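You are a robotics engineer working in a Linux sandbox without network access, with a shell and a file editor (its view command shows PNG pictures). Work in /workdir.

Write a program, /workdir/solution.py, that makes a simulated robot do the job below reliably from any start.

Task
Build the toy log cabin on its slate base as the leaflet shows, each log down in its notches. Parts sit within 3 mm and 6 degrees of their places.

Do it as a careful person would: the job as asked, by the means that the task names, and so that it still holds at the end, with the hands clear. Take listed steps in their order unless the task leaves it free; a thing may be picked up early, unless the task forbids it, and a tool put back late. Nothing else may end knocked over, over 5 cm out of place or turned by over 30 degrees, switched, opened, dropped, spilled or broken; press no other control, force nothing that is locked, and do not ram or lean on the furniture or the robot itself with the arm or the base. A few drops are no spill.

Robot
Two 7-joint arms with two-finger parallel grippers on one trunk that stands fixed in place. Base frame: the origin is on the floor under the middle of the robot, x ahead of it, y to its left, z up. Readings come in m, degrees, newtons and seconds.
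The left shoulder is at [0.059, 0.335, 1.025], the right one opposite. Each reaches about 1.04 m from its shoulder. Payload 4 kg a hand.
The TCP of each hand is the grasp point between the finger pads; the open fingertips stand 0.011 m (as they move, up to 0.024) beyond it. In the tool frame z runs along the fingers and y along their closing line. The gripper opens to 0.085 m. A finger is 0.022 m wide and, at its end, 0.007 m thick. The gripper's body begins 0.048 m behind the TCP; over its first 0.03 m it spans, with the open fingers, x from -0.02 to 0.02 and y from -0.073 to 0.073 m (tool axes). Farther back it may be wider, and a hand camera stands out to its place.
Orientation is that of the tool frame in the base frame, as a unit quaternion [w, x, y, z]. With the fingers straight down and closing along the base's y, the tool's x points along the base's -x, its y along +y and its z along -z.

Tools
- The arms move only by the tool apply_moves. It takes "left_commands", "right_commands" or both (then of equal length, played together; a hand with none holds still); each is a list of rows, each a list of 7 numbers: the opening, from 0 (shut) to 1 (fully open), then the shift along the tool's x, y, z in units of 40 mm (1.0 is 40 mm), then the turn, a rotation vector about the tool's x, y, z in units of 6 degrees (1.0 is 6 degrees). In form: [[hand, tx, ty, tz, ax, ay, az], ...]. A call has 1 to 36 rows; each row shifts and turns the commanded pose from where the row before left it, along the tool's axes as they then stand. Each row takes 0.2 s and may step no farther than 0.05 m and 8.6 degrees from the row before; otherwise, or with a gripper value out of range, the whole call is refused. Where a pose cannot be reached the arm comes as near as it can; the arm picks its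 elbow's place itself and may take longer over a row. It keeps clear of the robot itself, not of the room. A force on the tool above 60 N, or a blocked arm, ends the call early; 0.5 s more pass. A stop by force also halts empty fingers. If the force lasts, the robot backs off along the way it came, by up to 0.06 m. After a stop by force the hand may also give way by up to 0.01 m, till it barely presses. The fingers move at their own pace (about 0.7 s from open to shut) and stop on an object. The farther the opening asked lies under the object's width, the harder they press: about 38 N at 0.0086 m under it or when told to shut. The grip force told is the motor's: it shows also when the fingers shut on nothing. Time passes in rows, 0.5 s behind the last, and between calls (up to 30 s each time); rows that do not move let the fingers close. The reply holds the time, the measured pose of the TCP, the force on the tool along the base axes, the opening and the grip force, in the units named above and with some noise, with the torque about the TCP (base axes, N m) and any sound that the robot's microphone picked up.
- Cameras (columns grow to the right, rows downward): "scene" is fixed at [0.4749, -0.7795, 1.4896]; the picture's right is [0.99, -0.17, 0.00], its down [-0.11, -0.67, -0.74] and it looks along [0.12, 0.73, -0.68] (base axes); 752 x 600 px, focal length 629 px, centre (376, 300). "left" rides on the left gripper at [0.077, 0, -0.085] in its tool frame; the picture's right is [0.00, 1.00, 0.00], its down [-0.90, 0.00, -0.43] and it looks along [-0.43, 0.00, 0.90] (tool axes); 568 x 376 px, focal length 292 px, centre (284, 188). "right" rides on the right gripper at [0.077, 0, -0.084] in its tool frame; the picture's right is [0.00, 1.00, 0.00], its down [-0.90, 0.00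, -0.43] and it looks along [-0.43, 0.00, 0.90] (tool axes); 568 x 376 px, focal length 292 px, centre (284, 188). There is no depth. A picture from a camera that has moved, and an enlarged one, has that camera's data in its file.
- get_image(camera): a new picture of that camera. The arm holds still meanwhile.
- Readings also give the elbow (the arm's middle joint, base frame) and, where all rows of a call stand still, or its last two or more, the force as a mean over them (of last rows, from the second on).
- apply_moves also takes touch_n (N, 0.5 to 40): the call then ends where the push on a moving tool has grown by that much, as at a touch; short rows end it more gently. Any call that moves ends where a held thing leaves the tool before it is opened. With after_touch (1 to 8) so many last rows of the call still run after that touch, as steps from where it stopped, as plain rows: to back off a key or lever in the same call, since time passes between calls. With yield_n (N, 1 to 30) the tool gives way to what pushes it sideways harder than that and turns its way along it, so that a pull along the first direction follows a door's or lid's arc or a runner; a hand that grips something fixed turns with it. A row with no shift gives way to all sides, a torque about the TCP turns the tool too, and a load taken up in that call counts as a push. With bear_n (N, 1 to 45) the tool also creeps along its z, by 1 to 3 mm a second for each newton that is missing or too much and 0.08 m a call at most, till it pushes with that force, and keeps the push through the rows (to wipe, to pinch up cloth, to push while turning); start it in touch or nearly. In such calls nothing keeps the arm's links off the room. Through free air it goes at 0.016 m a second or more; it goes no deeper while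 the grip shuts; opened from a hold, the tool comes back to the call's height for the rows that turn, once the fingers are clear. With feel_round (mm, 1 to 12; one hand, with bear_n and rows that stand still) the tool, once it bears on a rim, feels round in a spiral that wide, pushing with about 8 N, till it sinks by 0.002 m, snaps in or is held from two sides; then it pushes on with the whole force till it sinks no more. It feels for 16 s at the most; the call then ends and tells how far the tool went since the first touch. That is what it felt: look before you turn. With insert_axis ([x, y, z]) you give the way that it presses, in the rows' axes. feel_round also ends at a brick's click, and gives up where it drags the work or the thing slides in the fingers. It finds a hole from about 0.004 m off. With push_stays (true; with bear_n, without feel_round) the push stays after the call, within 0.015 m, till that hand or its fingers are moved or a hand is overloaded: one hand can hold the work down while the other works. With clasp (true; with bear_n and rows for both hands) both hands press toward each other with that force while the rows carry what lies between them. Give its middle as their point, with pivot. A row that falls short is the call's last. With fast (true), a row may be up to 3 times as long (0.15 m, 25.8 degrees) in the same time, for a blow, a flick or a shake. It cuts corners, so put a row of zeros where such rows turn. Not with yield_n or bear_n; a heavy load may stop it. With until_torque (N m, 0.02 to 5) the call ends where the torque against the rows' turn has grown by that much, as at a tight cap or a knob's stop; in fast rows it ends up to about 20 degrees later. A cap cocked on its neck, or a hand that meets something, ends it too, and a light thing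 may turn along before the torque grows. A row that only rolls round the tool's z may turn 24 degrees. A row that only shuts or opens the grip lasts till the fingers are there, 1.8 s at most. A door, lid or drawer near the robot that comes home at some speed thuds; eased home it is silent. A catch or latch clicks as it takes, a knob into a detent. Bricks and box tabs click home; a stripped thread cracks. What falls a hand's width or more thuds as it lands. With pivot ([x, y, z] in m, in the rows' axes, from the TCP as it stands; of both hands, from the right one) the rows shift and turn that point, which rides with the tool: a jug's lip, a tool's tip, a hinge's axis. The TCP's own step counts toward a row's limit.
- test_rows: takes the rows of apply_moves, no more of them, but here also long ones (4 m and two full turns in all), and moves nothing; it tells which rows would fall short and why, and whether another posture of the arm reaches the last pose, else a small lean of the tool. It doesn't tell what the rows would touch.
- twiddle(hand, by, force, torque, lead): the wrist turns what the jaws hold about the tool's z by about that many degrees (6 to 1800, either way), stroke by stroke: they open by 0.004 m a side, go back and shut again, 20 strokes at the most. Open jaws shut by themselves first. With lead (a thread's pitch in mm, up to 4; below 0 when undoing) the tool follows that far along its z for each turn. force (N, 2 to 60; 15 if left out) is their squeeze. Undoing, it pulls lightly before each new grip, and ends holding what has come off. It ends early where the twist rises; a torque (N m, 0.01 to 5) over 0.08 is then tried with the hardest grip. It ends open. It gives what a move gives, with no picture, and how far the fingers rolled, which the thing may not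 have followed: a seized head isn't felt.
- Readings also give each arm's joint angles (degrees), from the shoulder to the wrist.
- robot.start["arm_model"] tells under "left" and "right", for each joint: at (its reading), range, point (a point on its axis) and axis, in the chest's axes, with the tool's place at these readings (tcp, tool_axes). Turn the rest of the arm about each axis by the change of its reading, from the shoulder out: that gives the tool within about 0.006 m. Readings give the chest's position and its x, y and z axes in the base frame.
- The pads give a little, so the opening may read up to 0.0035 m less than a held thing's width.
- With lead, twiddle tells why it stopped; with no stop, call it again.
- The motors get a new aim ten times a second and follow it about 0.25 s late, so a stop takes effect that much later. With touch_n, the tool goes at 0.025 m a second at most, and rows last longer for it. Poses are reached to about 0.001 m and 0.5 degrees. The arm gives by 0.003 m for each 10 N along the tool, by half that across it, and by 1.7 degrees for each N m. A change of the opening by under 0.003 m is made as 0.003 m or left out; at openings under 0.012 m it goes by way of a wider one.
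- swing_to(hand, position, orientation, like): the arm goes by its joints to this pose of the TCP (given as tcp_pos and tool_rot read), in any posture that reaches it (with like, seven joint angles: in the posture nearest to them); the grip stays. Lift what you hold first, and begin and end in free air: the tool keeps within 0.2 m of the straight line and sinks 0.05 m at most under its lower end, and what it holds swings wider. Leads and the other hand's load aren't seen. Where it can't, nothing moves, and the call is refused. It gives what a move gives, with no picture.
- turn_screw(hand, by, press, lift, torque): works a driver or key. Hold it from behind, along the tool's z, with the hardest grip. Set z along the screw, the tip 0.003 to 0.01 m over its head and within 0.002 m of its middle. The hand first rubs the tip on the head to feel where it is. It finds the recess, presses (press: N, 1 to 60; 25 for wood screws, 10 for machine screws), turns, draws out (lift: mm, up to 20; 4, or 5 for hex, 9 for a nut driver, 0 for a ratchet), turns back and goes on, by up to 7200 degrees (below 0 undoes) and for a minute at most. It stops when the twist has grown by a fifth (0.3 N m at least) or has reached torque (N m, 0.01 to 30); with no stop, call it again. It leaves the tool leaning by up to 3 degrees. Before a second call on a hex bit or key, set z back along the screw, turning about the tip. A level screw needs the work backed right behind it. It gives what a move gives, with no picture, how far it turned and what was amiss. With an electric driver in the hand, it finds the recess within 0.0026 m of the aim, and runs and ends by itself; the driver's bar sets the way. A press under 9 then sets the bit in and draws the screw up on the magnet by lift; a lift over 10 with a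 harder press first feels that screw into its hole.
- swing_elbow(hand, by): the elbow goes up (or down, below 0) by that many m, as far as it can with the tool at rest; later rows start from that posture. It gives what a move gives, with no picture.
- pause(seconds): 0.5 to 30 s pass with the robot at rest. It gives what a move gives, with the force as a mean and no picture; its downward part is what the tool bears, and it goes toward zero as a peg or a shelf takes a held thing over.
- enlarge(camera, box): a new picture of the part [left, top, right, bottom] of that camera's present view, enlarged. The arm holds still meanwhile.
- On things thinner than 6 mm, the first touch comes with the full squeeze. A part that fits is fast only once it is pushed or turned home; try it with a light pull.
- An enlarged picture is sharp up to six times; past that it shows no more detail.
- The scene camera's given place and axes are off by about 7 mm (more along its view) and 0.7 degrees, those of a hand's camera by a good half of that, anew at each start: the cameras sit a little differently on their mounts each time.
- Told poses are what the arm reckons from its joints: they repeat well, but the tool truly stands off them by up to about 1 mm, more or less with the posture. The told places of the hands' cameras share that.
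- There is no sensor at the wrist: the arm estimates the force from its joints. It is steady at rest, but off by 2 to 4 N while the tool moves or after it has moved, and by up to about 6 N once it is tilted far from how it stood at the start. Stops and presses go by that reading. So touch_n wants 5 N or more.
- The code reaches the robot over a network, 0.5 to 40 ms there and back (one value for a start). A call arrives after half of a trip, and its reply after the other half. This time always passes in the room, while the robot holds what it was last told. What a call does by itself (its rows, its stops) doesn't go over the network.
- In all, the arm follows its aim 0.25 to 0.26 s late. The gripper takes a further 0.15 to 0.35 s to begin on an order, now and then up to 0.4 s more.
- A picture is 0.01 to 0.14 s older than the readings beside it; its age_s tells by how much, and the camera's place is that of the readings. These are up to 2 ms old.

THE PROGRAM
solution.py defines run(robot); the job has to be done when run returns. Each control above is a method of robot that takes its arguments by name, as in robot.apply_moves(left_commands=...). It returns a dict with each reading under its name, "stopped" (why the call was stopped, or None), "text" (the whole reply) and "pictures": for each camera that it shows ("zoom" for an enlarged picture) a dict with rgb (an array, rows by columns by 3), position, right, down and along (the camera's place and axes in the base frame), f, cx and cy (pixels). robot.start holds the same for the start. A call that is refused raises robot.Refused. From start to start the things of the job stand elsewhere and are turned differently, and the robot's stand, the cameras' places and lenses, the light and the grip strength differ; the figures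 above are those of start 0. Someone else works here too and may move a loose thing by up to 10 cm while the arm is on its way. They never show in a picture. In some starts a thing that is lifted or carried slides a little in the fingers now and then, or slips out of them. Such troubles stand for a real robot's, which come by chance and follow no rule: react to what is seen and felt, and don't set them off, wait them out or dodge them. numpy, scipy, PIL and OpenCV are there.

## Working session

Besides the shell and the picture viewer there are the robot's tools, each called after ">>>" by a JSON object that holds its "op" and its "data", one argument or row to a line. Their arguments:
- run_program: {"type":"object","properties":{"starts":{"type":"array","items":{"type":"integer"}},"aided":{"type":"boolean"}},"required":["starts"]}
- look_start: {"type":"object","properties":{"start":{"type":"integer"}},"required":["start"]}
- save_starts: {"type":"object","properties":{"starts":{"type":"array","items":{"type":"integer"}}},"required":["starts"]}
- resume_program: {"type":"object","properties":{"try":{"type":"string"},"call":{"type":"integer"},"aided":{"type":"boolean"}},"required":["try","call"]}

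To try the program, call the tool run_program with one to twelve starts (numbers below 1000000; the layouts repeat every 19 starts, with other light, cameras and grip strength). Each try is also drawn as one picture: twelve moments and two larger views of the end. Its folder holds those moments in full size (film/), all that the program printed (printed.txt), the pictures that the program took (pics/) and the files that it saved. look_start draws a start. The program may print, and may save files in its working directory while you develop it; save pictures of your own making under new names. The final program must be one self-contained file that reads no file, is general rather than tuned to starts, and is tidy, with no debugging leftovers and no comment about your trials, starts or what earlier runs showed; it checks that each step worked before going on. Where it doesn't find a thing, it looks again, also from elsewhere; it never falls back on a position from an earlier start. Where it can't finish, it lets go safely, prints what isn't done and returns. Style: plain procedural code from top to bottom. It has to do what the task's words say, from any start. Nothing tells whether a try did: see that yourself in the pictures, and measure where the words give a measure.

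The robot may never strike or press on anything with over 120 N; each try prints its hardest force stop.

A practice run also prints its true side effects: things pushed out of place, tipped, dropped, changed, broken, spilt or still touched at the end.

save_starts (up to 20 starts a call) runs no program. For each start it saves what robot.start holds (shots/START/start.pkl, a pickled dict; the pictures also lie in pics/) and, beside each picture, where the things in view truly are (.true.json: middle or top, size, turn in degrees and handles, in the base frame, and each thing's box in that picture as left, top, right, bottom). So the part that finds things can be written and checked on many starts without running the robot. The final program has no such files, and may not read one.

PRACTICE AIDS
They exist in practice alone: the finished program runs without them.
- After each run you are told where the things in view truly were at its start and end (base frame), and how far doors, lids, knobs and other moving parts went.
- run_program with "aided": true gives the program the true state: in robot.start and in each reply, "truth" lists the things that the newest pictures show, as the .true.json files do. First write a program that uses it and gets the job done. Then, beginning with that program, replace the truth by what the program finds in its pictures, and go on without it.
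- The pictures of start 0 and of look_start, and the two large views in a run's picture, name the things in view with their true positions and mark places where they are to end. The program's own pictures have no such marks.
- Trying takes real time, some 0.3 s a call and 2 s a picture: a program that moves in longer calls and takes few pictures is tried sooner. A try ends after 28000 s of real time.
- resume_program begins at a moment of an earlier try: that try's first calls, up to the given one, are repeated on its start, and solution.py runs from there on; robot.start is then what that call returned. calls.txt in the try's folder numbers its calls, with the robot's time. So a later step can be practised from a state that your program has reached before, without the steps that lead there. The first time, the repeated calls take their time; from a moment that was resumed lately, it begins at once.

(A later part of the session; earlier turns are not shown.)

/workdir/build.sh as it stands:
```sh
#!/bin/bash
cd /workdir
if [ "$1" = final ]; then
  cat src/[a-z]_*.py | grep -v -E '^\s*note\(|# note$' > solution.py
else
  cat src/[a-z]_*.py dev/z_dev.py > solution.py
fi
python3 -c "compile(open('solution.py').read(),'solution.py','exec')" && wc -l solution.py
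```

>>> {"op": "run_program", "data": {
  "starts": [62,71,74,75,76,77,78,79,80,81,82,83],
  "aided": true
}}

```text
start 62: the program ran to its end; ended at 623 s after 327 calls; force stops 0; side effects: none; picture: runs/042_start62/film.png
truly, at the start (base frame, m): slate base middle [0.71, 0.056, 0.754], turned -93.0 degrees; long log middle [0.861, 0.434, 0.752], turned 18.0 degrees; stub log middle [0.542, 0.169, 0.752], turned -100.0 degrees; stub log middle [0.57, 0.084, 0.752], turned -84.0 degrees; short log middle [0.559, 0.343, 0.752], turned -97.0 degrees; short log middle [0.618, 0.296, 0.752], turned -89.0 degrees; long log middle [0.77, 0.337, 0.752], turned 3.0 degrees; stub log middle [0.555, -0.019, 0.752], turned -98.0 degrees; stub log middle [0.557, -0.118, 0.752], turned -92.0 degrees; short log middle [0.537, -0.245, 0.752], turned -97.0 degrees; short log middle [0.603, -0.256, 0.752], turned -98.0 degrees; long log middle [0.768, 0.275, 0.752], turned -4.0 degrees; long log middle [0.765, 0.224, 0.752], turned -1.0 degrees; gable middle [0.835, -0.138, 0.768], turned 5.0 degrees; gable middle [0.731, -0.204, 0.768], turned 0.0 degrees; chimney middle [0.547, -0.406, 0.811], turned -8.0 degrees
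truly, at the end (base frame, m): slate base middle [0.71, 0.056, 0.754], turned -93.0 degrees; long log middle [0.666, 0.073, 0.816], turned -93.0 degrees; short log middle [0.714, 0.136, 0.804], turned 177.0 degrees; short log middle [0.714, 0.136, 0.78], turned -2.0 degrees; long log middle [0.756, 0.068, 0.816], turned -93.0 degrees; short log middle [0.708, 0.006, 0.804], turned 177.0 degrees; short log middle [0.708, 0.006, 0.78], turned 177.0 degrees; long log middle [0.756, 0.069, 0.792], turned -92.0 degrees; long log middle [0.756, 0.069, 0.768], turned -92.0 degrees; gable middle [0.714, 0.136, 0.844], turned -3.0 degrees; gable middle [0.707, 0.006, 0.844], turned -3.0 degrees; chimney middle [0.707, -0.032, 0.827], turned -93.0 degrees; roof panel middle [0.75, 0.07, 0.861], turned -93.0 degrees; roof panel middle [0.671, 0.073, 0.86], turned -93.0 degrees
The cabin is built, and all parts were seen in their places.

start 71: the program ran to its end; ended at 580 s after 312 calls; force stops 0; side effects: none; picture: runs/042_start71/film.png
truly, at the start (base frame, m): slate base middle [0.703, 0.057, 0.754], turned -89.0 degrees; long log middle [0.808, 0.428, 0.752], turned -17.0 degrees; stub log middle [0.538, 0.2, 0.752], turned -91.0 degrees; stub log middle [0.532, 0.103, 0.752], turned -98.0 degrees; short log middle [0.534, 0.365, 0.752], turned -85.0 degrees; short log middle [0.589, 0.32, 0.752], turned -88.0 degrees; long log middle [0.779, 0.35, 0.752], turned -4.0 degrees; stub log middle [0.557, 0.001, 0.752], turned -102.0 degrees; stub log middle [0.573, -0.085, 0.752], turned -98.0 degrees; short log middle [0.537, -0.259, 0.752], turned -81.0 degrees; short log middle [0.617, -0.287, 0.752], turned -72.0 degrees; long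 log middle [0.749, 0.286, 0.752], turned -9.0 degrees; long log middle [0.765, 0.224, 0.752], turned -1.0 degrees; gable middle [0.702, -0.131, 0.768], turned 17.0 degrees; gable middle [0.761, -0.204, 0.768], turned -5.0 degrees; chimney middle [0.532, -0.419, 0.811], turned 4.0 degrees
truly, at the end (base frame, m): slate base middle [0.703, 0.057, 0.754], turned -89.0 degrees; long log middle [0.658, 0.072, 0.816], turned -90.0 degrees; short log middle [0.703, 0.137, 0.804], turned 0.0 degrees; short log middle [0.703, 0.136, 0.78], turned 1.0 degrees; long log middle [0.749, 0.072, 0.816], turned -90.0 degrees; stub log middle [0.659, 0.006, 0.768], turned -89.0 degrees; stub log middle [0.659, 0.006, 0.792], turned -90.0 degrees; short log middle [0.704, 0.007, 0.804], turned 0.0 degrees; short log middle [0.703, 0.006, 0.78], turned 0.0 degrees; long log middle [0.748, 0.071, 0.792], turned -90.0 degrees; long log middle [0.748, 0.072, 0.768], turned -90.0 degrees; gable middle [0.703, 0.136, 0.844], turned 0.0 degrees; gable middle [0.704, 0.008, 0.844], turned 0.0 degrees; chimney middle [0.705, -0.032, 0.827], turned -90.0 degrees; roof panel middle [0.664, 0.071, 0.861], turned -90.0 degrees; roof panel middle [0.743, 0.072, 0.861], turned -90.0 degrees
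The cabin is built, and all parts were seen in their places.

start 74: the program ran to its end; ended at 616 s after 350 calls; force stops 0; side effects: none; picture: runs/042_start74/film.png
truly, at the start (base frame, m): slate base middle [0.732, 0.035, 0.754], turned -78.0 degrees; long log middle [0.713, 0.461, 0.752], turned 14.0 degrees; stub log middle [0.548, 0.176, 0.752], turned -108.0 degrees; stub log middle [0.574, 0.089, 0.752], turned -98.0 degrees; short log middle [0.537, 0.336, 0.752], turned -89.0 degrees; short log middle [0.618, 0.323, 0.752], turned -94.0 degrees; long log middle [0.756, 0.344, 0.752], turned 5.0 degrees; stub log middle [0.568, -0.019, 0.752], turned -102.0 degrees; stub log middle [0.555, -0.106, 0.752], turned -84.0 degrees; short log middle [0.54, -0.256, 0.752], turned -82.0 degrees; short log middle [0.619, -0.236, 0.752], turned -88.0 degrees; long log middle [0.767, 0.275, 0.752], turned 2.0 degrees; long log middle [0.753, 0.221, 0.752], turned -4.0 degrees; gable middle [0.762, -0.165, 0.768], turned -7.0 degrees; gable middle [0.733, -0.23, 0.768], turned 2.0 degrees; chimney middle [0.534, -0.401, 0.811], turned -1.0 degrees
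truly, at the end (base frame, m): slate base middle [0.732, 0.035, 0.754], turned -78.0 degrees; long log middle [0.685, 0.04, 0.816], turned -78.0 degrees; short log middle [0.715, 0.113, 0.804], turned -168.0 degrees; short log middle [0.716, 0.112, 0.78], turned -168.0 degrees; long log middle [0.773, 0.059, 0.816], turned -78.0 degrees; stub log middle [0.699, -0.024, 0.792], turned -77.0 degrees; stub log middle [0.698, -0.024, 0.768], turned -78.0 degrees; short log middle [0.742, -0.014, 0.78], turned -168.0 degrees; short log middle [0.743, -0.014, 0.804], turned -168.0 degrees; long log middle [0.773, 0.058, 0.792], turned -78.0 degrees; long log middle [0.773, 0.058, 0.768], turned -78.0 degrees; gable middle [0.715, 0.114, 0.844], turned 12.0 degrees; gable middle [0.742, -0.013, 0.844], turned 12.0 degrees; chimney middle [0.75, -0.051, 0.827], turned -78.0 degrees; roof panel middle [0.69, 0.041, 0.86], turned -78.0 degrees; roof panel middle [0.768, 0.057, 0.861], turned -78.0 degrees
The cabin is built, and all parts were seen in their places.

start 75: the program ran to its end; ended at 665 s after 375 calls; force stops 0; side effects: none; picture: runs/042_start75/film.png
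truly, at the start (base frame, m): slate base middle [0.718, 0.055, 0.754], turned -91.0 degrees; long log middle [0.763, 0.447, 0.752], turned 26.0 degrees; stub log middle [0.577, 0.184, 0.752], turned -103.0 degrees; stub log middle [0.54, 0.093, 0.752], turned -106.0 degrees; short log middle [0.546, 0.338, 0.752], turned -85.0 degrees; short log middle [0.627, 0.321, 0.752], turned -87.0 degrees; long log middle [0.792, 0.359, 0.752], turned 0.0 degrees; stub log middle [0.562, -0.007, 0.752], turned -62.0 degrees; stub log middle [0.641, -0.147, 0.752], turned -99.0 degrees; short log middle [0.532, -0.272, 0.752], turned -86.0 degrees; short log middle [0.619, -0.286, 0.752], turned -84.0 degrees; long log middle [0.827, 0.294, 0.752], turned -4.0 degrees; long log middle [0.778, 0.235, 0.752], turned 2.0 degrees; gable middle [0.778, -0.137, 0.768], turned -6.0 degrees; gable middle [0.741, -0.221, 0.768], turned -6.0 degrees; chimney middle [0.612, -0.428, 0.811], turned -28.0 degrees
truly, at the end (base frame, m): slate base middle [0.718, 0.055, 0.754], turned -91.0 degrees; long log middle [0.673, 0.072, 0.816], turned -90.0 degrees; short log middle [0.719, 0.135, 0.804], turned -1.0 degrees; short log middle [0.719, 0.135, 0.78], turned -1.0 degrees; long log middle [0.763, 0.07, 0.816], turned -90.0 degrees; stub log middle [0.673, 0.007, 0.792], turned -91.0 degrees; stub log middle [0.673, 0.006, 0.768], turned -91.0 degrees; short log middle [0.718, 0.005, 0.804], turned -1.0 degrees; short log middle [0.718, 0.006, 0.78], turned -1.0 degrees; long log middle [0.763, 0.07, 0.792], turned -90.0 degrees; long log middle [0.763, 0.069, 0.768], turned -91.0 degrees; gable middle [0.719, 0.136, 0.844], turned -2.0 degrees; gable middle [0.716, 0.006, 0.844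], turned -1.0 degrees; chimney middle [0.717, -0.032, 0.827], turned -91.0 degrees; roof panel middle [0.757, 0.07, 0.861], turned -91.0 degrees; roof panel middle [0.678, 0.071, 0.861], turned -91.0 degrees
The cabin is built, and all parts were seen in their places.

start 76: the program ran to its end; ended at 676 s after 364 calls; force stops 0; side effects: none; picture: runs/042_start76/film.png
truly, at the start (base frame, m): slate base middle [0.71, 0.047, 0.754], turned -100.0 degrees; long log middle [0.753, 0.459, 0.752], turned 21.0 degrees; stub log middle [0.558, 0.169, 0.752], turned -99.0 degrees; stub log middle [0.553, 0.07, 0.752], turned -111.0 degrees; short log middle [0.552, 0.309, 0.752], turned -94.0 degrees; short log middle [0.611, 0.337, 0.752], turned -85.0 degrees; long log middle [0.745, 0.377, 0.752], turned -1.0 degrees; stub log middle [0.56, -0.013, 0.752], turned -95.0 degrees; stub log middle [0.537, -0.129, 0.752], turned -80.0 degrees; short log middle [0.543, -0.257, 0.752], turned -100.0 degrees; short log middle [0.612, -0.251, 0.752], turned -91.0 degrees; long log middle [0.77, 0.277, 0.752], turned 4.0 degrees; long log middle [0.765, 0.224, 0.752], turned -1.0 degrees; gable middle [0.741, -0.161, 0.768], turned 5.0 degrees; gable middle [0.789, -0.211, 0.768], turned -1.0 degrees; chimney middle [0.601, -0.396, 0.811], turned -11.0 degrees
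truly, at the end (base frame, m): slate base middle [0.71, 0.047, 0.754], turned -100.0 degrees; long log middle [0.668, 0.071, 0.816], turned 80.0 degrees; stub log middle [0.68, 0.134, 0.768], turned -101.0 degrees; stub log middle [0.657, 0.006, 0.768], turned -100.0 degrees; short log middle [0.724, 0.126, 0.804], turned -10.0 degrees; short log middle [0.725, 0.126, 0.78], turned -10.0 degrees; stub log middle [0.68, 0.133, 0.792], turned -101.0 degrees; short log middle [0.701, -0.002, 0.78], turned -11.0 degrees; long log middle [0.757, 0.054, 0.792], turned -101.0 degrees; gable middle [0.725, 0.126, 0.844], turned -11.0 degrees; gable middle [0.701, -0.002, 0.844], turned -11.0 degrees; chimney middle [0.694, -0.039, 0.827], turned -101.0 degrees; roof panel middle [0.674, 0.068, 0.861], turned -101.0 degrees; roof panel middle [0.752, 0.054, 0.861], turned -101.0 degrees
The cabin is built, and all parts were seen in their places.

start 77: the program ran to its end; ended at 819 s after 418 calls; force stops 0; side effects: none; picture: runs/042_start77/film.png
truly, at the start (base frame, m): slate base middle [0.718, 0.01, 0.754], turned -99.0 degrees; long log middle [0.775, 0.437, 0.752], turned -19.0 degrees; stub log middle [0.554, 0.183, 0.752], turned -94.0 degrees; stub log middle [0.561, 0.077, 0.752], turned -110.0 degrees; short log middle [0.541, 0.363, 0.752], turned -95.0 degrees; short log middle [0.607, 0.339, 0.752], turned -87.0 degrees; long log middle [0.838, 0.351, 0.752], turned -1.0 degrees; stub log middle [0.54, -0.02, 0.752], turned -86.0 degrees; stub log middle [0.529, -0.151, 0.752], turned -97.0 degrees; short log middle [0.536, -0.307, 0.752], turned -89.0 degrees; short log middle [0.599, -0.246, 0.752], turned -90.0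 degrees; long log middle [0.75, 0.298, 0.752], turned -5.0 degrees; long log middle [0.754, 0.246, 0.752], turned 0.0 degrees; gable middle [0.737, -0.171, 0.768], turned -5.0 degrees; gable middle [0.727, -0.232, 0.768], turned 0.0 degrees; chimney middle [0.612, -0.394, 0.811], turned -17.0 degrees
truly, at the end (base frame, m): slate base middle [0.718, 0.01, 0.754], turned -99.0 degrees; long log middle [0.765, 0.018, 0.816], turned -98.0 degrees; stub log middle [0.687, 0.096, 0.792], turned -99.0 degrees; stub log middle [0.687, 0.096, 0.768], turned -99.0 degrees; short log middle [0.731, 0.089, 0.804], turned -9.0 degrees; short log middle [0.731, 0.088, 0.78], turned -9.0 degrees; long log middle [0.677, 0.032, 0.816], turned -98.0 degrees; short log middle [0.711, -0.04, 0.804], turned -9.0 degrees; short log middle [0.711, -0.04, 0.78], turned -9.0 degrees; long log middle [0.765, 0.018, 0.792], turned -99.0 degrees; long log middle [0.765, 0.018, 0.768], turned -99.0 degrees; gable middle [0.731, 0.089, 0.844], turned -9.0 degrees; gable middle [0.711, -0.039, 0.844], turned -9.0 degrees; chimney middle [0.705, -0.077, 0.827], turned -99.0 degrees; roof panel middle [0.682, 0.03, 0.86], turned -99.0 degrees; roof panel middle [0.76, 0.019, 0.861], turned -99.0 degrees
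The cabin is built, and all parts were seen in their places.

start 78: the program ran to its end; ended at 574 s after 312 calls; force stops 0; side effects: none; picture: runs/042_start78/film.png
truly, at the start (base frame, m): slate base middle [0.709, 0.046, 0.754], turned -96.0 degrees; long log middle [0.812, 0.434, 0.752], turned 0.0 degrees; stub log middle [0.539, 0.178, 0.752], turned -83.0 degrees; stub log middle [0.533, 0.081, 0.752], turned -94.0 degrees; short log middle [0.557, 0.318, 0.752], turned -88.0 degrees; short log middle [0.61, 0.308, 0.752], turned -93.0 degrees; long log middle [0.79, 0.353, 0.752], turned 12.0 degrees; stub log middle [0.552, -0.001, 0.752], turned -81.0 degrees; stub log middle [0.545, -0.093, 0.752], turned -82.0 degrees; short log middle [0.529, -0.254, 0.752], turned -86.0 degrees; short log middle [0.614, -0.253, 0.752], turned -96.0 degrees; long log middle [0.756, 0.276, 0.752], turned 4.0 degrees; long log middle [0.759, 0.22, 0.752], turned -1.0 degrees; gable middle [0.791, -0.13, 0.768], turned -6.0 degrees; gable middle [0.769, -0.227, 0.768], turned 3.0 degrees; chimney middle [0.564, -0.446, 0.811], turned 9.0 degrees
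truly, at the end (base frame, m): slate base middle [0.709, 0.046, 0.754], turned -96.0 degrees; long log middle [0.666, 0.066, 0.816], turned -96.0 degrees; stub log middle [0.673, 0.13, 0.768], turned -96.0 degrees; stub log middle [0.673, 0.13, 0.792], turned -96.0 degrees; short log middle [0.718, 0.126, 0.804], turned -6.0 degrees; short log middle [0.717, 0.126, 0.78], turned -6.0 degrees; long log middle [0.755, 0.056, 0.816], turned -96.0 degrees; stub log middle [0.66, 0.001, 0.792], turned -96.0 degrees; stub log middle [0.659, 0.001, 0.768], turned -96.0 degrees; short log middle [0.704, -0.004, 0.804], turned -6.0 degrees; short log middle [0.704, -0.004, 0.78], turned 174.0 degrees; long log middle [0.756, 0.056, 0.792], turned -96.0 degrees; long log middle [0.756, 0.056, 0.768], turned -96.0 degrees; gable middle [0.718, 0.126, 0.844], turned -6.0 degrees; gable middle [0.704, -0.004, 0.844], turned -6.0 degrees; chimney middle [0.7, -0.042, 0.827], turned -96.0 degrees
The cabin is built, and all parts were seen in their places.

start 79: the program ran to its end; ended at 672 s after 355 calls; force stops 0; side effects: none; picture: runs/042_start79/film.png
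truly, at the start (base frame, m): slate base middle [0.704, 0.043, 0.754], turned -84.0 degrees; long log middle [0.746, 0.441, 0.752], turned 11.0 degrees; stub log middle [0.592, 0.239, 0.752], turned -109.0 degrees; stub log middle [0.548, 0.066, 0.752], turned -84.0 degrees; short log middle [0.522, 0.322, 0.752], turned -92.0 degrees; short log middle [0.595, 0.375, 0.752], turned -89.0 degrees; long log middle [0.827, 0.351, 0.752], turned -4.0 degrees; stub log middle [0.534, -0.018, 0.752], turned -96.0 degrees; stub log middle [0.552, -0.104, 0.752], turned -86.0 degrees; short log middle [0.555, -0.308, 0.752], turned -79.0 degrees; short log middle [0.626, -0.259, 0.752], turned -86.0 degrees; long log middle [0.783, 0.282, 0.752], turned -3.0 degrees; long log middle [0.743, 0.217, 0.752], turned 0.0 degrees; gable middle [0.8, -0.145, 0.768], turned -2.0 degrees; gable middle [0.814, -0.212, 0.768], turned -13.0 degrees; chimney middle [0.606, -0.454, 0.811], turned 31.0 degrees
truly, at the end (base frame, m): slate base middle [0.704, 0.043, 0.754], turned -84.0 degrees; long log middle [0.657, 0.053, 0.816], turned -83.0 degrees; stub log middle [0.651, 0.118, 0.768], turned -83.0 degrees; stub log middle [0.65, 0.118, 0.792], turned -83.0 degrees; short log middle [0.695, 0.123, 0.78], turned -173.0 degrees; short log middle [0.695, 0.123, 0.804], turned -173.0 degrees; short log middle [0.71, -0.006, 0.804], turned 7.0 degrees; short log middle [0.71, -0.006, 0.78], turned -174.0 degrees; long log middle [0.747, 0.064, 0.792], turned -84.0 degrees; gable middle [0.695, 0.123, 0.844], turned 7.0 degrees; gable middle [0.71, -0.006, 0.844], turned 7.0 degrees; chimney middle [0.714, -0.044, 0.827], turned -84.0 degrees; roof panel middle [0.663, 0.054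, 0.86], turned -83.0 degrees; roof panel middle [0.742, 0.062, 0.861], turned -83.0 degrees
The cabin is built, and all parts were seen in their places.

start 80: the program ran to its end; ended at 774 s after 402 calls; force stops 0; side effects: none; picture: runs/042_start80/film.png
truly, at the start (base frame, m): slate base middle [0.703, 0.054, 0.754], turned -95.0 degrees; long log middle [0.849, 0.444, 0.752], turned 12.0 degrees; stub log middle [0.543, 0.164, 0.752], turned -79.0 degrees; stub log middle [0.537, 0.075, 0.752], turned -66.0 degrees; short log middle [0.528, 0.342, 0.752], turned -91.0 degrees; short log middle [0.589, 0.316, 0.752], turned -97.0 degrees; long log middle [0.743, 0.339, 0.752], turned 1.0 degrees; stub log middle [0.528, -0.038, 0.752], turned -81.0 degrees; stub log middle [0.557, -0.123, 0.752], turned -106.0 degrees; short log middle [0.564, -0.288, 0.752], turned -92.0 degrees; short log middle [0.615, -0.265, 0.752], turned -91.0 degrees; long log middle [0.774, 0.281, 0.752], turned 1.0 degrees; long log middle [0.769, 0.228, 0.752], turned 2.0 degrees; gable middle [0.728, -0.155, 0.768], turned 1.0 degrees; gable middle [0.753, -0.226, 0.768], turned -2.0 degrees; chimney middle [0.595, -0.423, 0.811], turned -3.0 degrees
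truly, at the end (base frame, m): slate base middle [0.703, 0.054, 0.754], turned -95.0 degrees; long log middle [0.66, 0.073, 0.816], turned -94.0 degrees; stub log middle [0.666, 0.138, 0.768], turned -94.0 degrees; short log middle [0.71, 0.134, 0.804], turned -5.0 degrees; short log middle [0.71, 0.134, 0.78], turned 175.0 degrees; long log middle [0.749, 0.066, 0.816], turned -94.0 degrees; stub log middle [0.655, 0.009, 0.792], turned -94.0 degrees; stub log middle [0.655, 0.009, 0.768], turned -95.0 degrees; short log middle [0.7, 0.005, 0.804], turned -5.0 degrees; short log middle [0.7, 0.004, 0.78], turned -5.0 degrees; long log middle [0.75, 0.066, 0.792], turned -95.0 degrees; gable middle [0.71, 0.134, 0.844], turned -5.0 degrees; gable middle [0.699, 0.005, 0.844], turned -5.0 degrees; chimney middle [0.697, -0.033, 0.827], turned -95.0 degrees; roof panel middle [0.744, 0.065, 0.861], turned -95.0 degrees; roof panel middle [0.665, 0.072, 0.86], turned -95.0 degrees
The cabin is built, and all parts were seen in their places.

start 81: the program ran to its end; ended at 652 s after 343 calls; force stops 0; side effects: none; picture: runs/042_start81/film.png
truly, at the start (base frame, m): slate base middle [0.71, 0.056, 0.754], turned -93.0 degrees; long log middle [0.861, 0.434, 0.752], turned 18.0 degrees; stub log middle [0.542, 0.169, 0.752], turned -100.0 degrees; stub log middle [0.57, 0.084, 0.752], turned -84.0 degrees; short log middle [0.559, 0.343, 0.752], turned -97.0 degrees; short log middle [0.618, 0.296, 0.752], turned -89.0 degrees; long log middle [0.77, 0.337, 0.752], turned 3.0 degrees; stub log middle [0.555, -0.019, 0.752], turned -98.0 degrees; stub log middle [0.557, -0.118, 0.752], turned -92.0 degrees; short log middle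 [0.537, -0.245, 0.752], turned -97.0 degrees; short log middle [0.603, -0.256, 0.752], turned -98.0 degrees; long log middle [0.768, 0.275, 0.752], turned -4.0 degrees; long log middle [0.765, 0.224, 0.752], turned -1.0 degrees; gable middle [0.835, -0.138, 0.768], turned 5.0 degrees; gable middle [0.731, -0.204, 0.768], turned 0.0 degrees; chimney middle [0.547, -0.406, 0.811], turned -8.0 degrees
truly, at the end (base frame, m): slate base middle [0.71, 0.056, 0.754], turned -93.0 degrees; long log middle [0.665, 0.073, 0.816], turned -92.0 degrees; short log middle [0.714, 0.135, 0.78], turned 178.0 degrees; short log middle [0.713, 0.136, 0.804], turned -2.0 degrees; long log middle [0.756, 0.069, 0.816], turned -92.0 degrees; short log middle [0.708, 0.006, 0.804], turned 177.0 degrees; short log middle [0.708, 0.006, 0.78], turned 177.0 degrees; long log middle [0.756, 0.068, 0.792], turned -93.0 degrees; long log middle [0.756, 0.068, 0.768], turned -93.0 degrees; gable middle [0.714, 0.136, 0.844], turned -2.0 degrees; gable middle [0.708, 0.006, 0.844], turned -2.0 degrees; chimney middle [0.707, -0.032, 0.827], turned -93.0 degrees; roof panel middle [0.751, 0.069, 0.861], turned -92.0 degrees; roof panel middle [0.671, 0.073, 0.86], turned -92.0 degrees
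The cabin is built, and all parts were seen in their places.

start 82: the program ran to its end; ended at 587 s after 326 calls; force stops 0; side effects: none; picture: runs/042_start82/film.png
truly, at the start (base frame, m): slate base middle [0.717, 0.035, 0.754], turned -101.0 degrees; long log middle [0.734, 0.455, 0.752], turned -4.0 degrees; stub log middle [0.559, 0.196, 0.752], turned -76.0 degrees; stub log middle [0.539, 0.069, 0.752], turned -86.0 degrees; short log middle [0.557, 0.338, 0.752], turned -87.0 degrees; short log middle [0.629, 0.311, 0.752], turned -84.0 degrees; long log middle [0.807, 0.339, 0.752], turned -2.0 degrees; stub log middle [0.551, -0.018, 0.752], turned -66.0 degrees; stub log middle [0.551, -0.118, 0.752], turned -82.0 degrees; short log middle [0.55, -0.258, 0.752], turned -79.0 degrees; short log middle [0.615, -0.265, 0.752], turned -91.0 degrees; long log middle [0.785, 0.281, 0.752], turned -2.0 degrees; long log middle [0.78, 0.227, 0.752], turned -3.0 degrees; gable middle [0.717, -0.154, 0.768], turned 3.0 degrees; gable middle [0.754, -0.202, 0.768], turned 1.0 degrees; chimney middle [0.576, -0.39, 0.811], turned 4.0 degrees
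truly, at the end (base frame, m): slate base middle [0.717, 0.035, 0.754], turned -101.0 degrees; long log middle [0.676, 0.058, 0.816], turned -102.0 degrees; short log middle [0.733, 0.113, 0.804], turned -12.0 degrees; short log middle [0.733, 0.113, 0.78], turned -12.0 degrees; long log middle [0.764, 0.041, 0.816], turned -102.0 degrees; stub log middle [0.663, -0.005, 0.768], turned -102.0 degrees; stub log middle [0.663, -0.005, 0.792], turned -101.0 degrees; short log middle [0.707, -0.014, 0.78], turned -11.0 degrees; short log middle [0.707, -0.014, 0.804], turned -11.0 degrees; long log middle [0.764, 0.041, 0.792], turned -101.0 degrees; long log middle [0.764, 0.041, 0.768], turned -101.0 degrees; gable middle [0.733, 0.114, 0.844], turned -11.0 degrees; gable middle [0.706, -0.014, 0.844], turned -11.0 degrees; chimney middle [0.7, -0.051, 0.827], turned -101.0 degrees; roof panel middle [0.758, 0.042, 0.861], turned -102.0 degrees; roof panel middle [0.68, 0.057, 0.861], turned -102.0 degrees
The cabin is built, and all parts were seen in their places.

start 83: the program ran to its end; ended at 671 s after 362 calls; force stops 0; side effects: none; picture: runs/042_start83/film.png
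truly, at the start (base frame, m): slate base middle [0.763, 0.029, 0.754], turned -71.0 degrees; long log middle [0.773, 0.439, 0.752], turned -8.0 degrees; stub log middle [0.553, 0.173, 0.752], turned -88.0 degrees; stub log middle [0.587, 0.073, 0.752], turned -104.0 degrees; short log middle [0.547, 0.377, 0.752], turned -83.0 degrees; short log middle [0.621, 0.375, 0.752], turned -90.0 degrees; long log middle [0.782, 0.37, 0.752], turned 7.0 degrees; stub log middle [0.551, -0.03, 0.752], turned -107.0 degrees; stub log middle [0.585, -0.13, 0.752], turned -61.0 degrees; short log middle [0.561, -0.267, 0.752], turned -86.0 degrees; short log middle [0.615, -0.275, 0.752], turned -89.0 degrees; long log middle [0.771, 0.29, 0.752], turned -6.0 degrees; long log middle [0.771, 0.223, 0.752], turned -3.0 degrees; gable middle [0.755, -0.164, 0.768], turned -8.0 degrees; gable middle [0.731, -0.228, 0.768], turned -4.0 degrees; chimney middle [0.572, -0.411, 0.811], turned 16.0 degrees
truly, at the end (base frame, m): slate base middle [0.763, 0.029, 0.754], turned -71.0 degrees; long log middle [0.715, 0.029, 0.816], turned -71.0 degrees; stub log middle [0.694, 0.09, 0.792], turned -71.0 degrees; stub log middle [0.694, 0.09, 0.768], turned -71.0 degrees; short log middle [0.737, 0.105, 0.804], turned -161.0 degrees; short log middle [0.737, 0.105, 0.78], turned -161.0 degrees; long log middle [0.8, 0.059, 0.816], turned -71.0 degrees; short log middle [0.779, -0.017, 0.804], turned 19.0 degrees; short log middle [0.779, -0.017, 0.78], turned -161.0 degrees; long log middle [0.8, 0.059, 0.792], turned -71.0 degrees; long log middle [0.8, 0.058, 0.768], turned -71.0 degrees; gable middle [0.736, 0.105, 0.844], turned 19.0 degrees; gable middle [0.78, -0.018, 0.844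], turned 19.0 degrees; chimney middle [0.792, -0.053, 0.827], turned -71.0 degrees; roof panel middle [0.721, 0.03, 0.861], turned -71.0 degrees; roof panel middle [0.795, 0.056, 0.861], turned -71.0 degrees
The cabin is built, and all parts were seen in their places.
```

```bash
cd /workdir; R=$(cd runs; ls -d 042_*); dev/brief.sh $R | cut -c1-150; V=1.9 python3 dev/t25.py $R
```

```text
== 042_start62
     623 END cpu 82
== 042_start71
185 PLAN lower right short log right
     205 load 1 0.94 0.97 tool [-0.1 -0.3 -0.0 -0.0 -0.0 -0.0] grip [-0.1 -0.1 -0.3 -5.3 -0.1 0.3] #18
     580 END cpu 59
== 042_start74
     616 END cpu 67
== 042_start75
202 PLAN lower right short log right
     223 load 19 0.79 0.96 tool [-0.2 0.2 -0.2 0.0 -0.1 0.0] grip [0.7 0.6 4.1 3.4 -4.1 0.7] #18
     249 AGAIN
     665 END cpu 76
== 042_start76
359 PLAN top back long log left
     376 blocked [0.0 0.1 0.3 -0.3 0.1 -0.0]
     430 survey {} 0.7405
     676 END cpu 78
== 042_start77
70 PLAN lower back long log left
      99 stopped stopped in row 5 (left hand): the held thing left the tool; the commanded pose is now the measured one
      99 LOST 0.0
     149 STRAY rolled long log 0.74 [0.0 -0.0 0.0 103.9 0.0 0.2]
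     149 survey {} 0.7402
149 PLAN lower back long log left
     181 ASIDE long log [749.1 210.2 753.6 -46.0 0.2 0.1]
     235 survey {} 0.7402
510 PLAN top back long log left
     519 pre 0.18 tool [-0.8 -0.3 0.4 0.0 -0.0 0.0] part [-1.1 4.2 -0.0 0.0 0.0 0.3] #44
     570 survey {} 0.7401
684 PLAN stone chimney right 1.7 [6.
     718 AGAIN
     819 END cpu 101
== 042_start78
     574 END cpu 62
== 042_start79
160 PLAN lower left short log left
     170 pre 0.02 tool [0.9 -0.2 0.4 0.1 -0.0 -0.1] part [-0.2 2.1 -0.0 0.0 -0.0 -1.7] #14
     223 survey {} 0.7402
     672 END cpu 75
== 042_start80
161 PLAN lower left short log left
     172 pre 0.16 tool [0.9 -0.4 0.7 0.0 0.0 -0.0] part [0.8 1.1 -0.0 0.0 0.0 0.7] #13
     223 survey {} 0.74
587 PLAN back roof right 8.7 [6.
     617 seat back roof [0.0 2.9 0.4 -0.0 -0.2 -0.1] worst 0.99
     617 AMISS back roof
     670 survey {} 0.7402
     774 END cpu 91
== 042_start81
70 PLAN lower back long log left
     103 load 1 0.90 0.92 tool [-0.7 0.4 0.1 0.0 -0.1 -0.1] grip [-0.4 0.2 -1.8 2.6 6.4 1.2] #2
160 PLAN lower left short log left
     169 pre 0.17 tool [-0.7 0.7 0.1 -0.1 -0.0 -0.0] part [-2.4 -0.2 -0.1 0.0 0.0 -0.4] #13
     221 survey {} 0.7399
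401 PLAN upper right short log right
     420 load 1 0.91 0.93 tool [-0.1 0.4 0.2 -0.0 -0.0 -0.0] grip [-0.2 0.1 0.8 6.4 0.1 0.2] #42
     652 END cpu 74
== 042_start82
     587 END cpu 63
== 042_start83
324 PLAN upper right short log right
     334 pre 0.00 tool [-0.2 -0.1 0.2 0.0 0.1 0.1] part [0.0 -0.1 -0.0 0.0 -0.0 0.1] #37
     388 survey {} 0.7406
     671 END cpu 69
long 48 slid 0 seated [0.47, 0.47] steps [38  9  1] final mean [0.  0.1 0.1] rms [0.35, 0.38, 0.16] max 1.0 | true [-0.   0.1  0. ] [0.68, 0.43, 0.0] max 1.7
short 48 slid 1 seated [0.58, 0.38] steps [36  9  3] final mean [0.1 0.  0.1] rms [0.38, 0.33, 0.15] max 0.8 | true [0.3 0.1 0. ] [0.54, 0.57, 0.0] max 1.4
stub 48 slid 0 seated [0.4, 0.37] steps [42  4  2] final mean [0.  0.3 0.1] rms [0.36, 0.42, 0.13] max 1.1 | true [-0.2  0.4  0. ] [0.67, 0.63, 0.0] max 1.7
gable 24 slid 2 seated [0.68, 1.05] steps [14  7  1  2] final mean [ 0.1  0.2 -0. ] rms [0.43, 0.43, 0.11] max 0.9 | true [ 0.1  0.4 -0.5] [0.64, 0.6, 0.5] max 2.0
chimney 12 slid 1 seated [0.81, 0.64] steps [5 6 1] final mean [ 0.1  0.2 -0. ] rms [0.38, 0.26, 0.04] max 0.8 | true [ 0.2  0.4 -0.1] [0.59, 0.61, 0.1] max 1.7
back roof 13 slid 0 seated [1.72, 0.47] steps [13] final mean [-0.1  0.1  0.3] rms [0.31, 0.95, 0.36] max 2.9 | true [ 0.2 -0.2  0.3] [0.49, 0.51, 0.38] max 1.0
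front roof 12 slid 0 seated [1.92, 0.38] steps [12] final mean [0.1 0.1 0.2] rms [0.27, 0.33, 0.24] max 0.8 | true [ 0.3  0.1 -0.3] [0.58, 0.52, 0.61] max 1.4
start80 613 back roof held [1.3 0.3 0.4] seated [1.3 0.3 0.4] centre final [0.  2.9 0.4]
check 042_start71 573 upper back long log [-1.4 -3.6 -0.  -0.  -0.  -0.4] 0.43 30
check 042_start83 663 lower back long log [-0.8 -5.1 -0.   0.   0.   0.2] 0.65 20
```

```bash
cd /workdir; ./build.sh final; grep -n -i -E "note|truth|pickle|open\(|debug|start [0-9]|trial|TODO" solution.py; python3 -m pyflakes solution.py 2>/dev/null; ls runs/042_start62 | grep -v -E "^v[0-9]|^state"; ls runs/042_start62/film; awk 'length>140' solution.py | wc -l; grep -n -B1 -A1 -E "^\s*(else|elif.*|if .*|for .*):\s*$" solution.py | grep -A1 -E ":\s*$" | grep -E "^[0-9]+-\s*$"
```

```text
1601 solution.py
833:        trial = Rotation.from_rotvec(random.normal(0, 0.2 * size, places.shape)) * Rotation.from_quat(turns)
835:        gain = scores(spots, trial) - score
836:        places[gain > 0], turns[gain > 0], score = spots[gain > 0], trial.as_quat()[gain > 0], score + np.maximum(gain, 0)
calls.txt
film
film.png
notes.txt
pics
printed.txt
solution.py
00_0s.png
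01_25s.png
02_66s.png
03_111s.png
04_146s.png
05_184s.png
06_228s.png
07_287s.png
08_359s.png
09_449s.png
10_558s.png
11_623s.png
0
```

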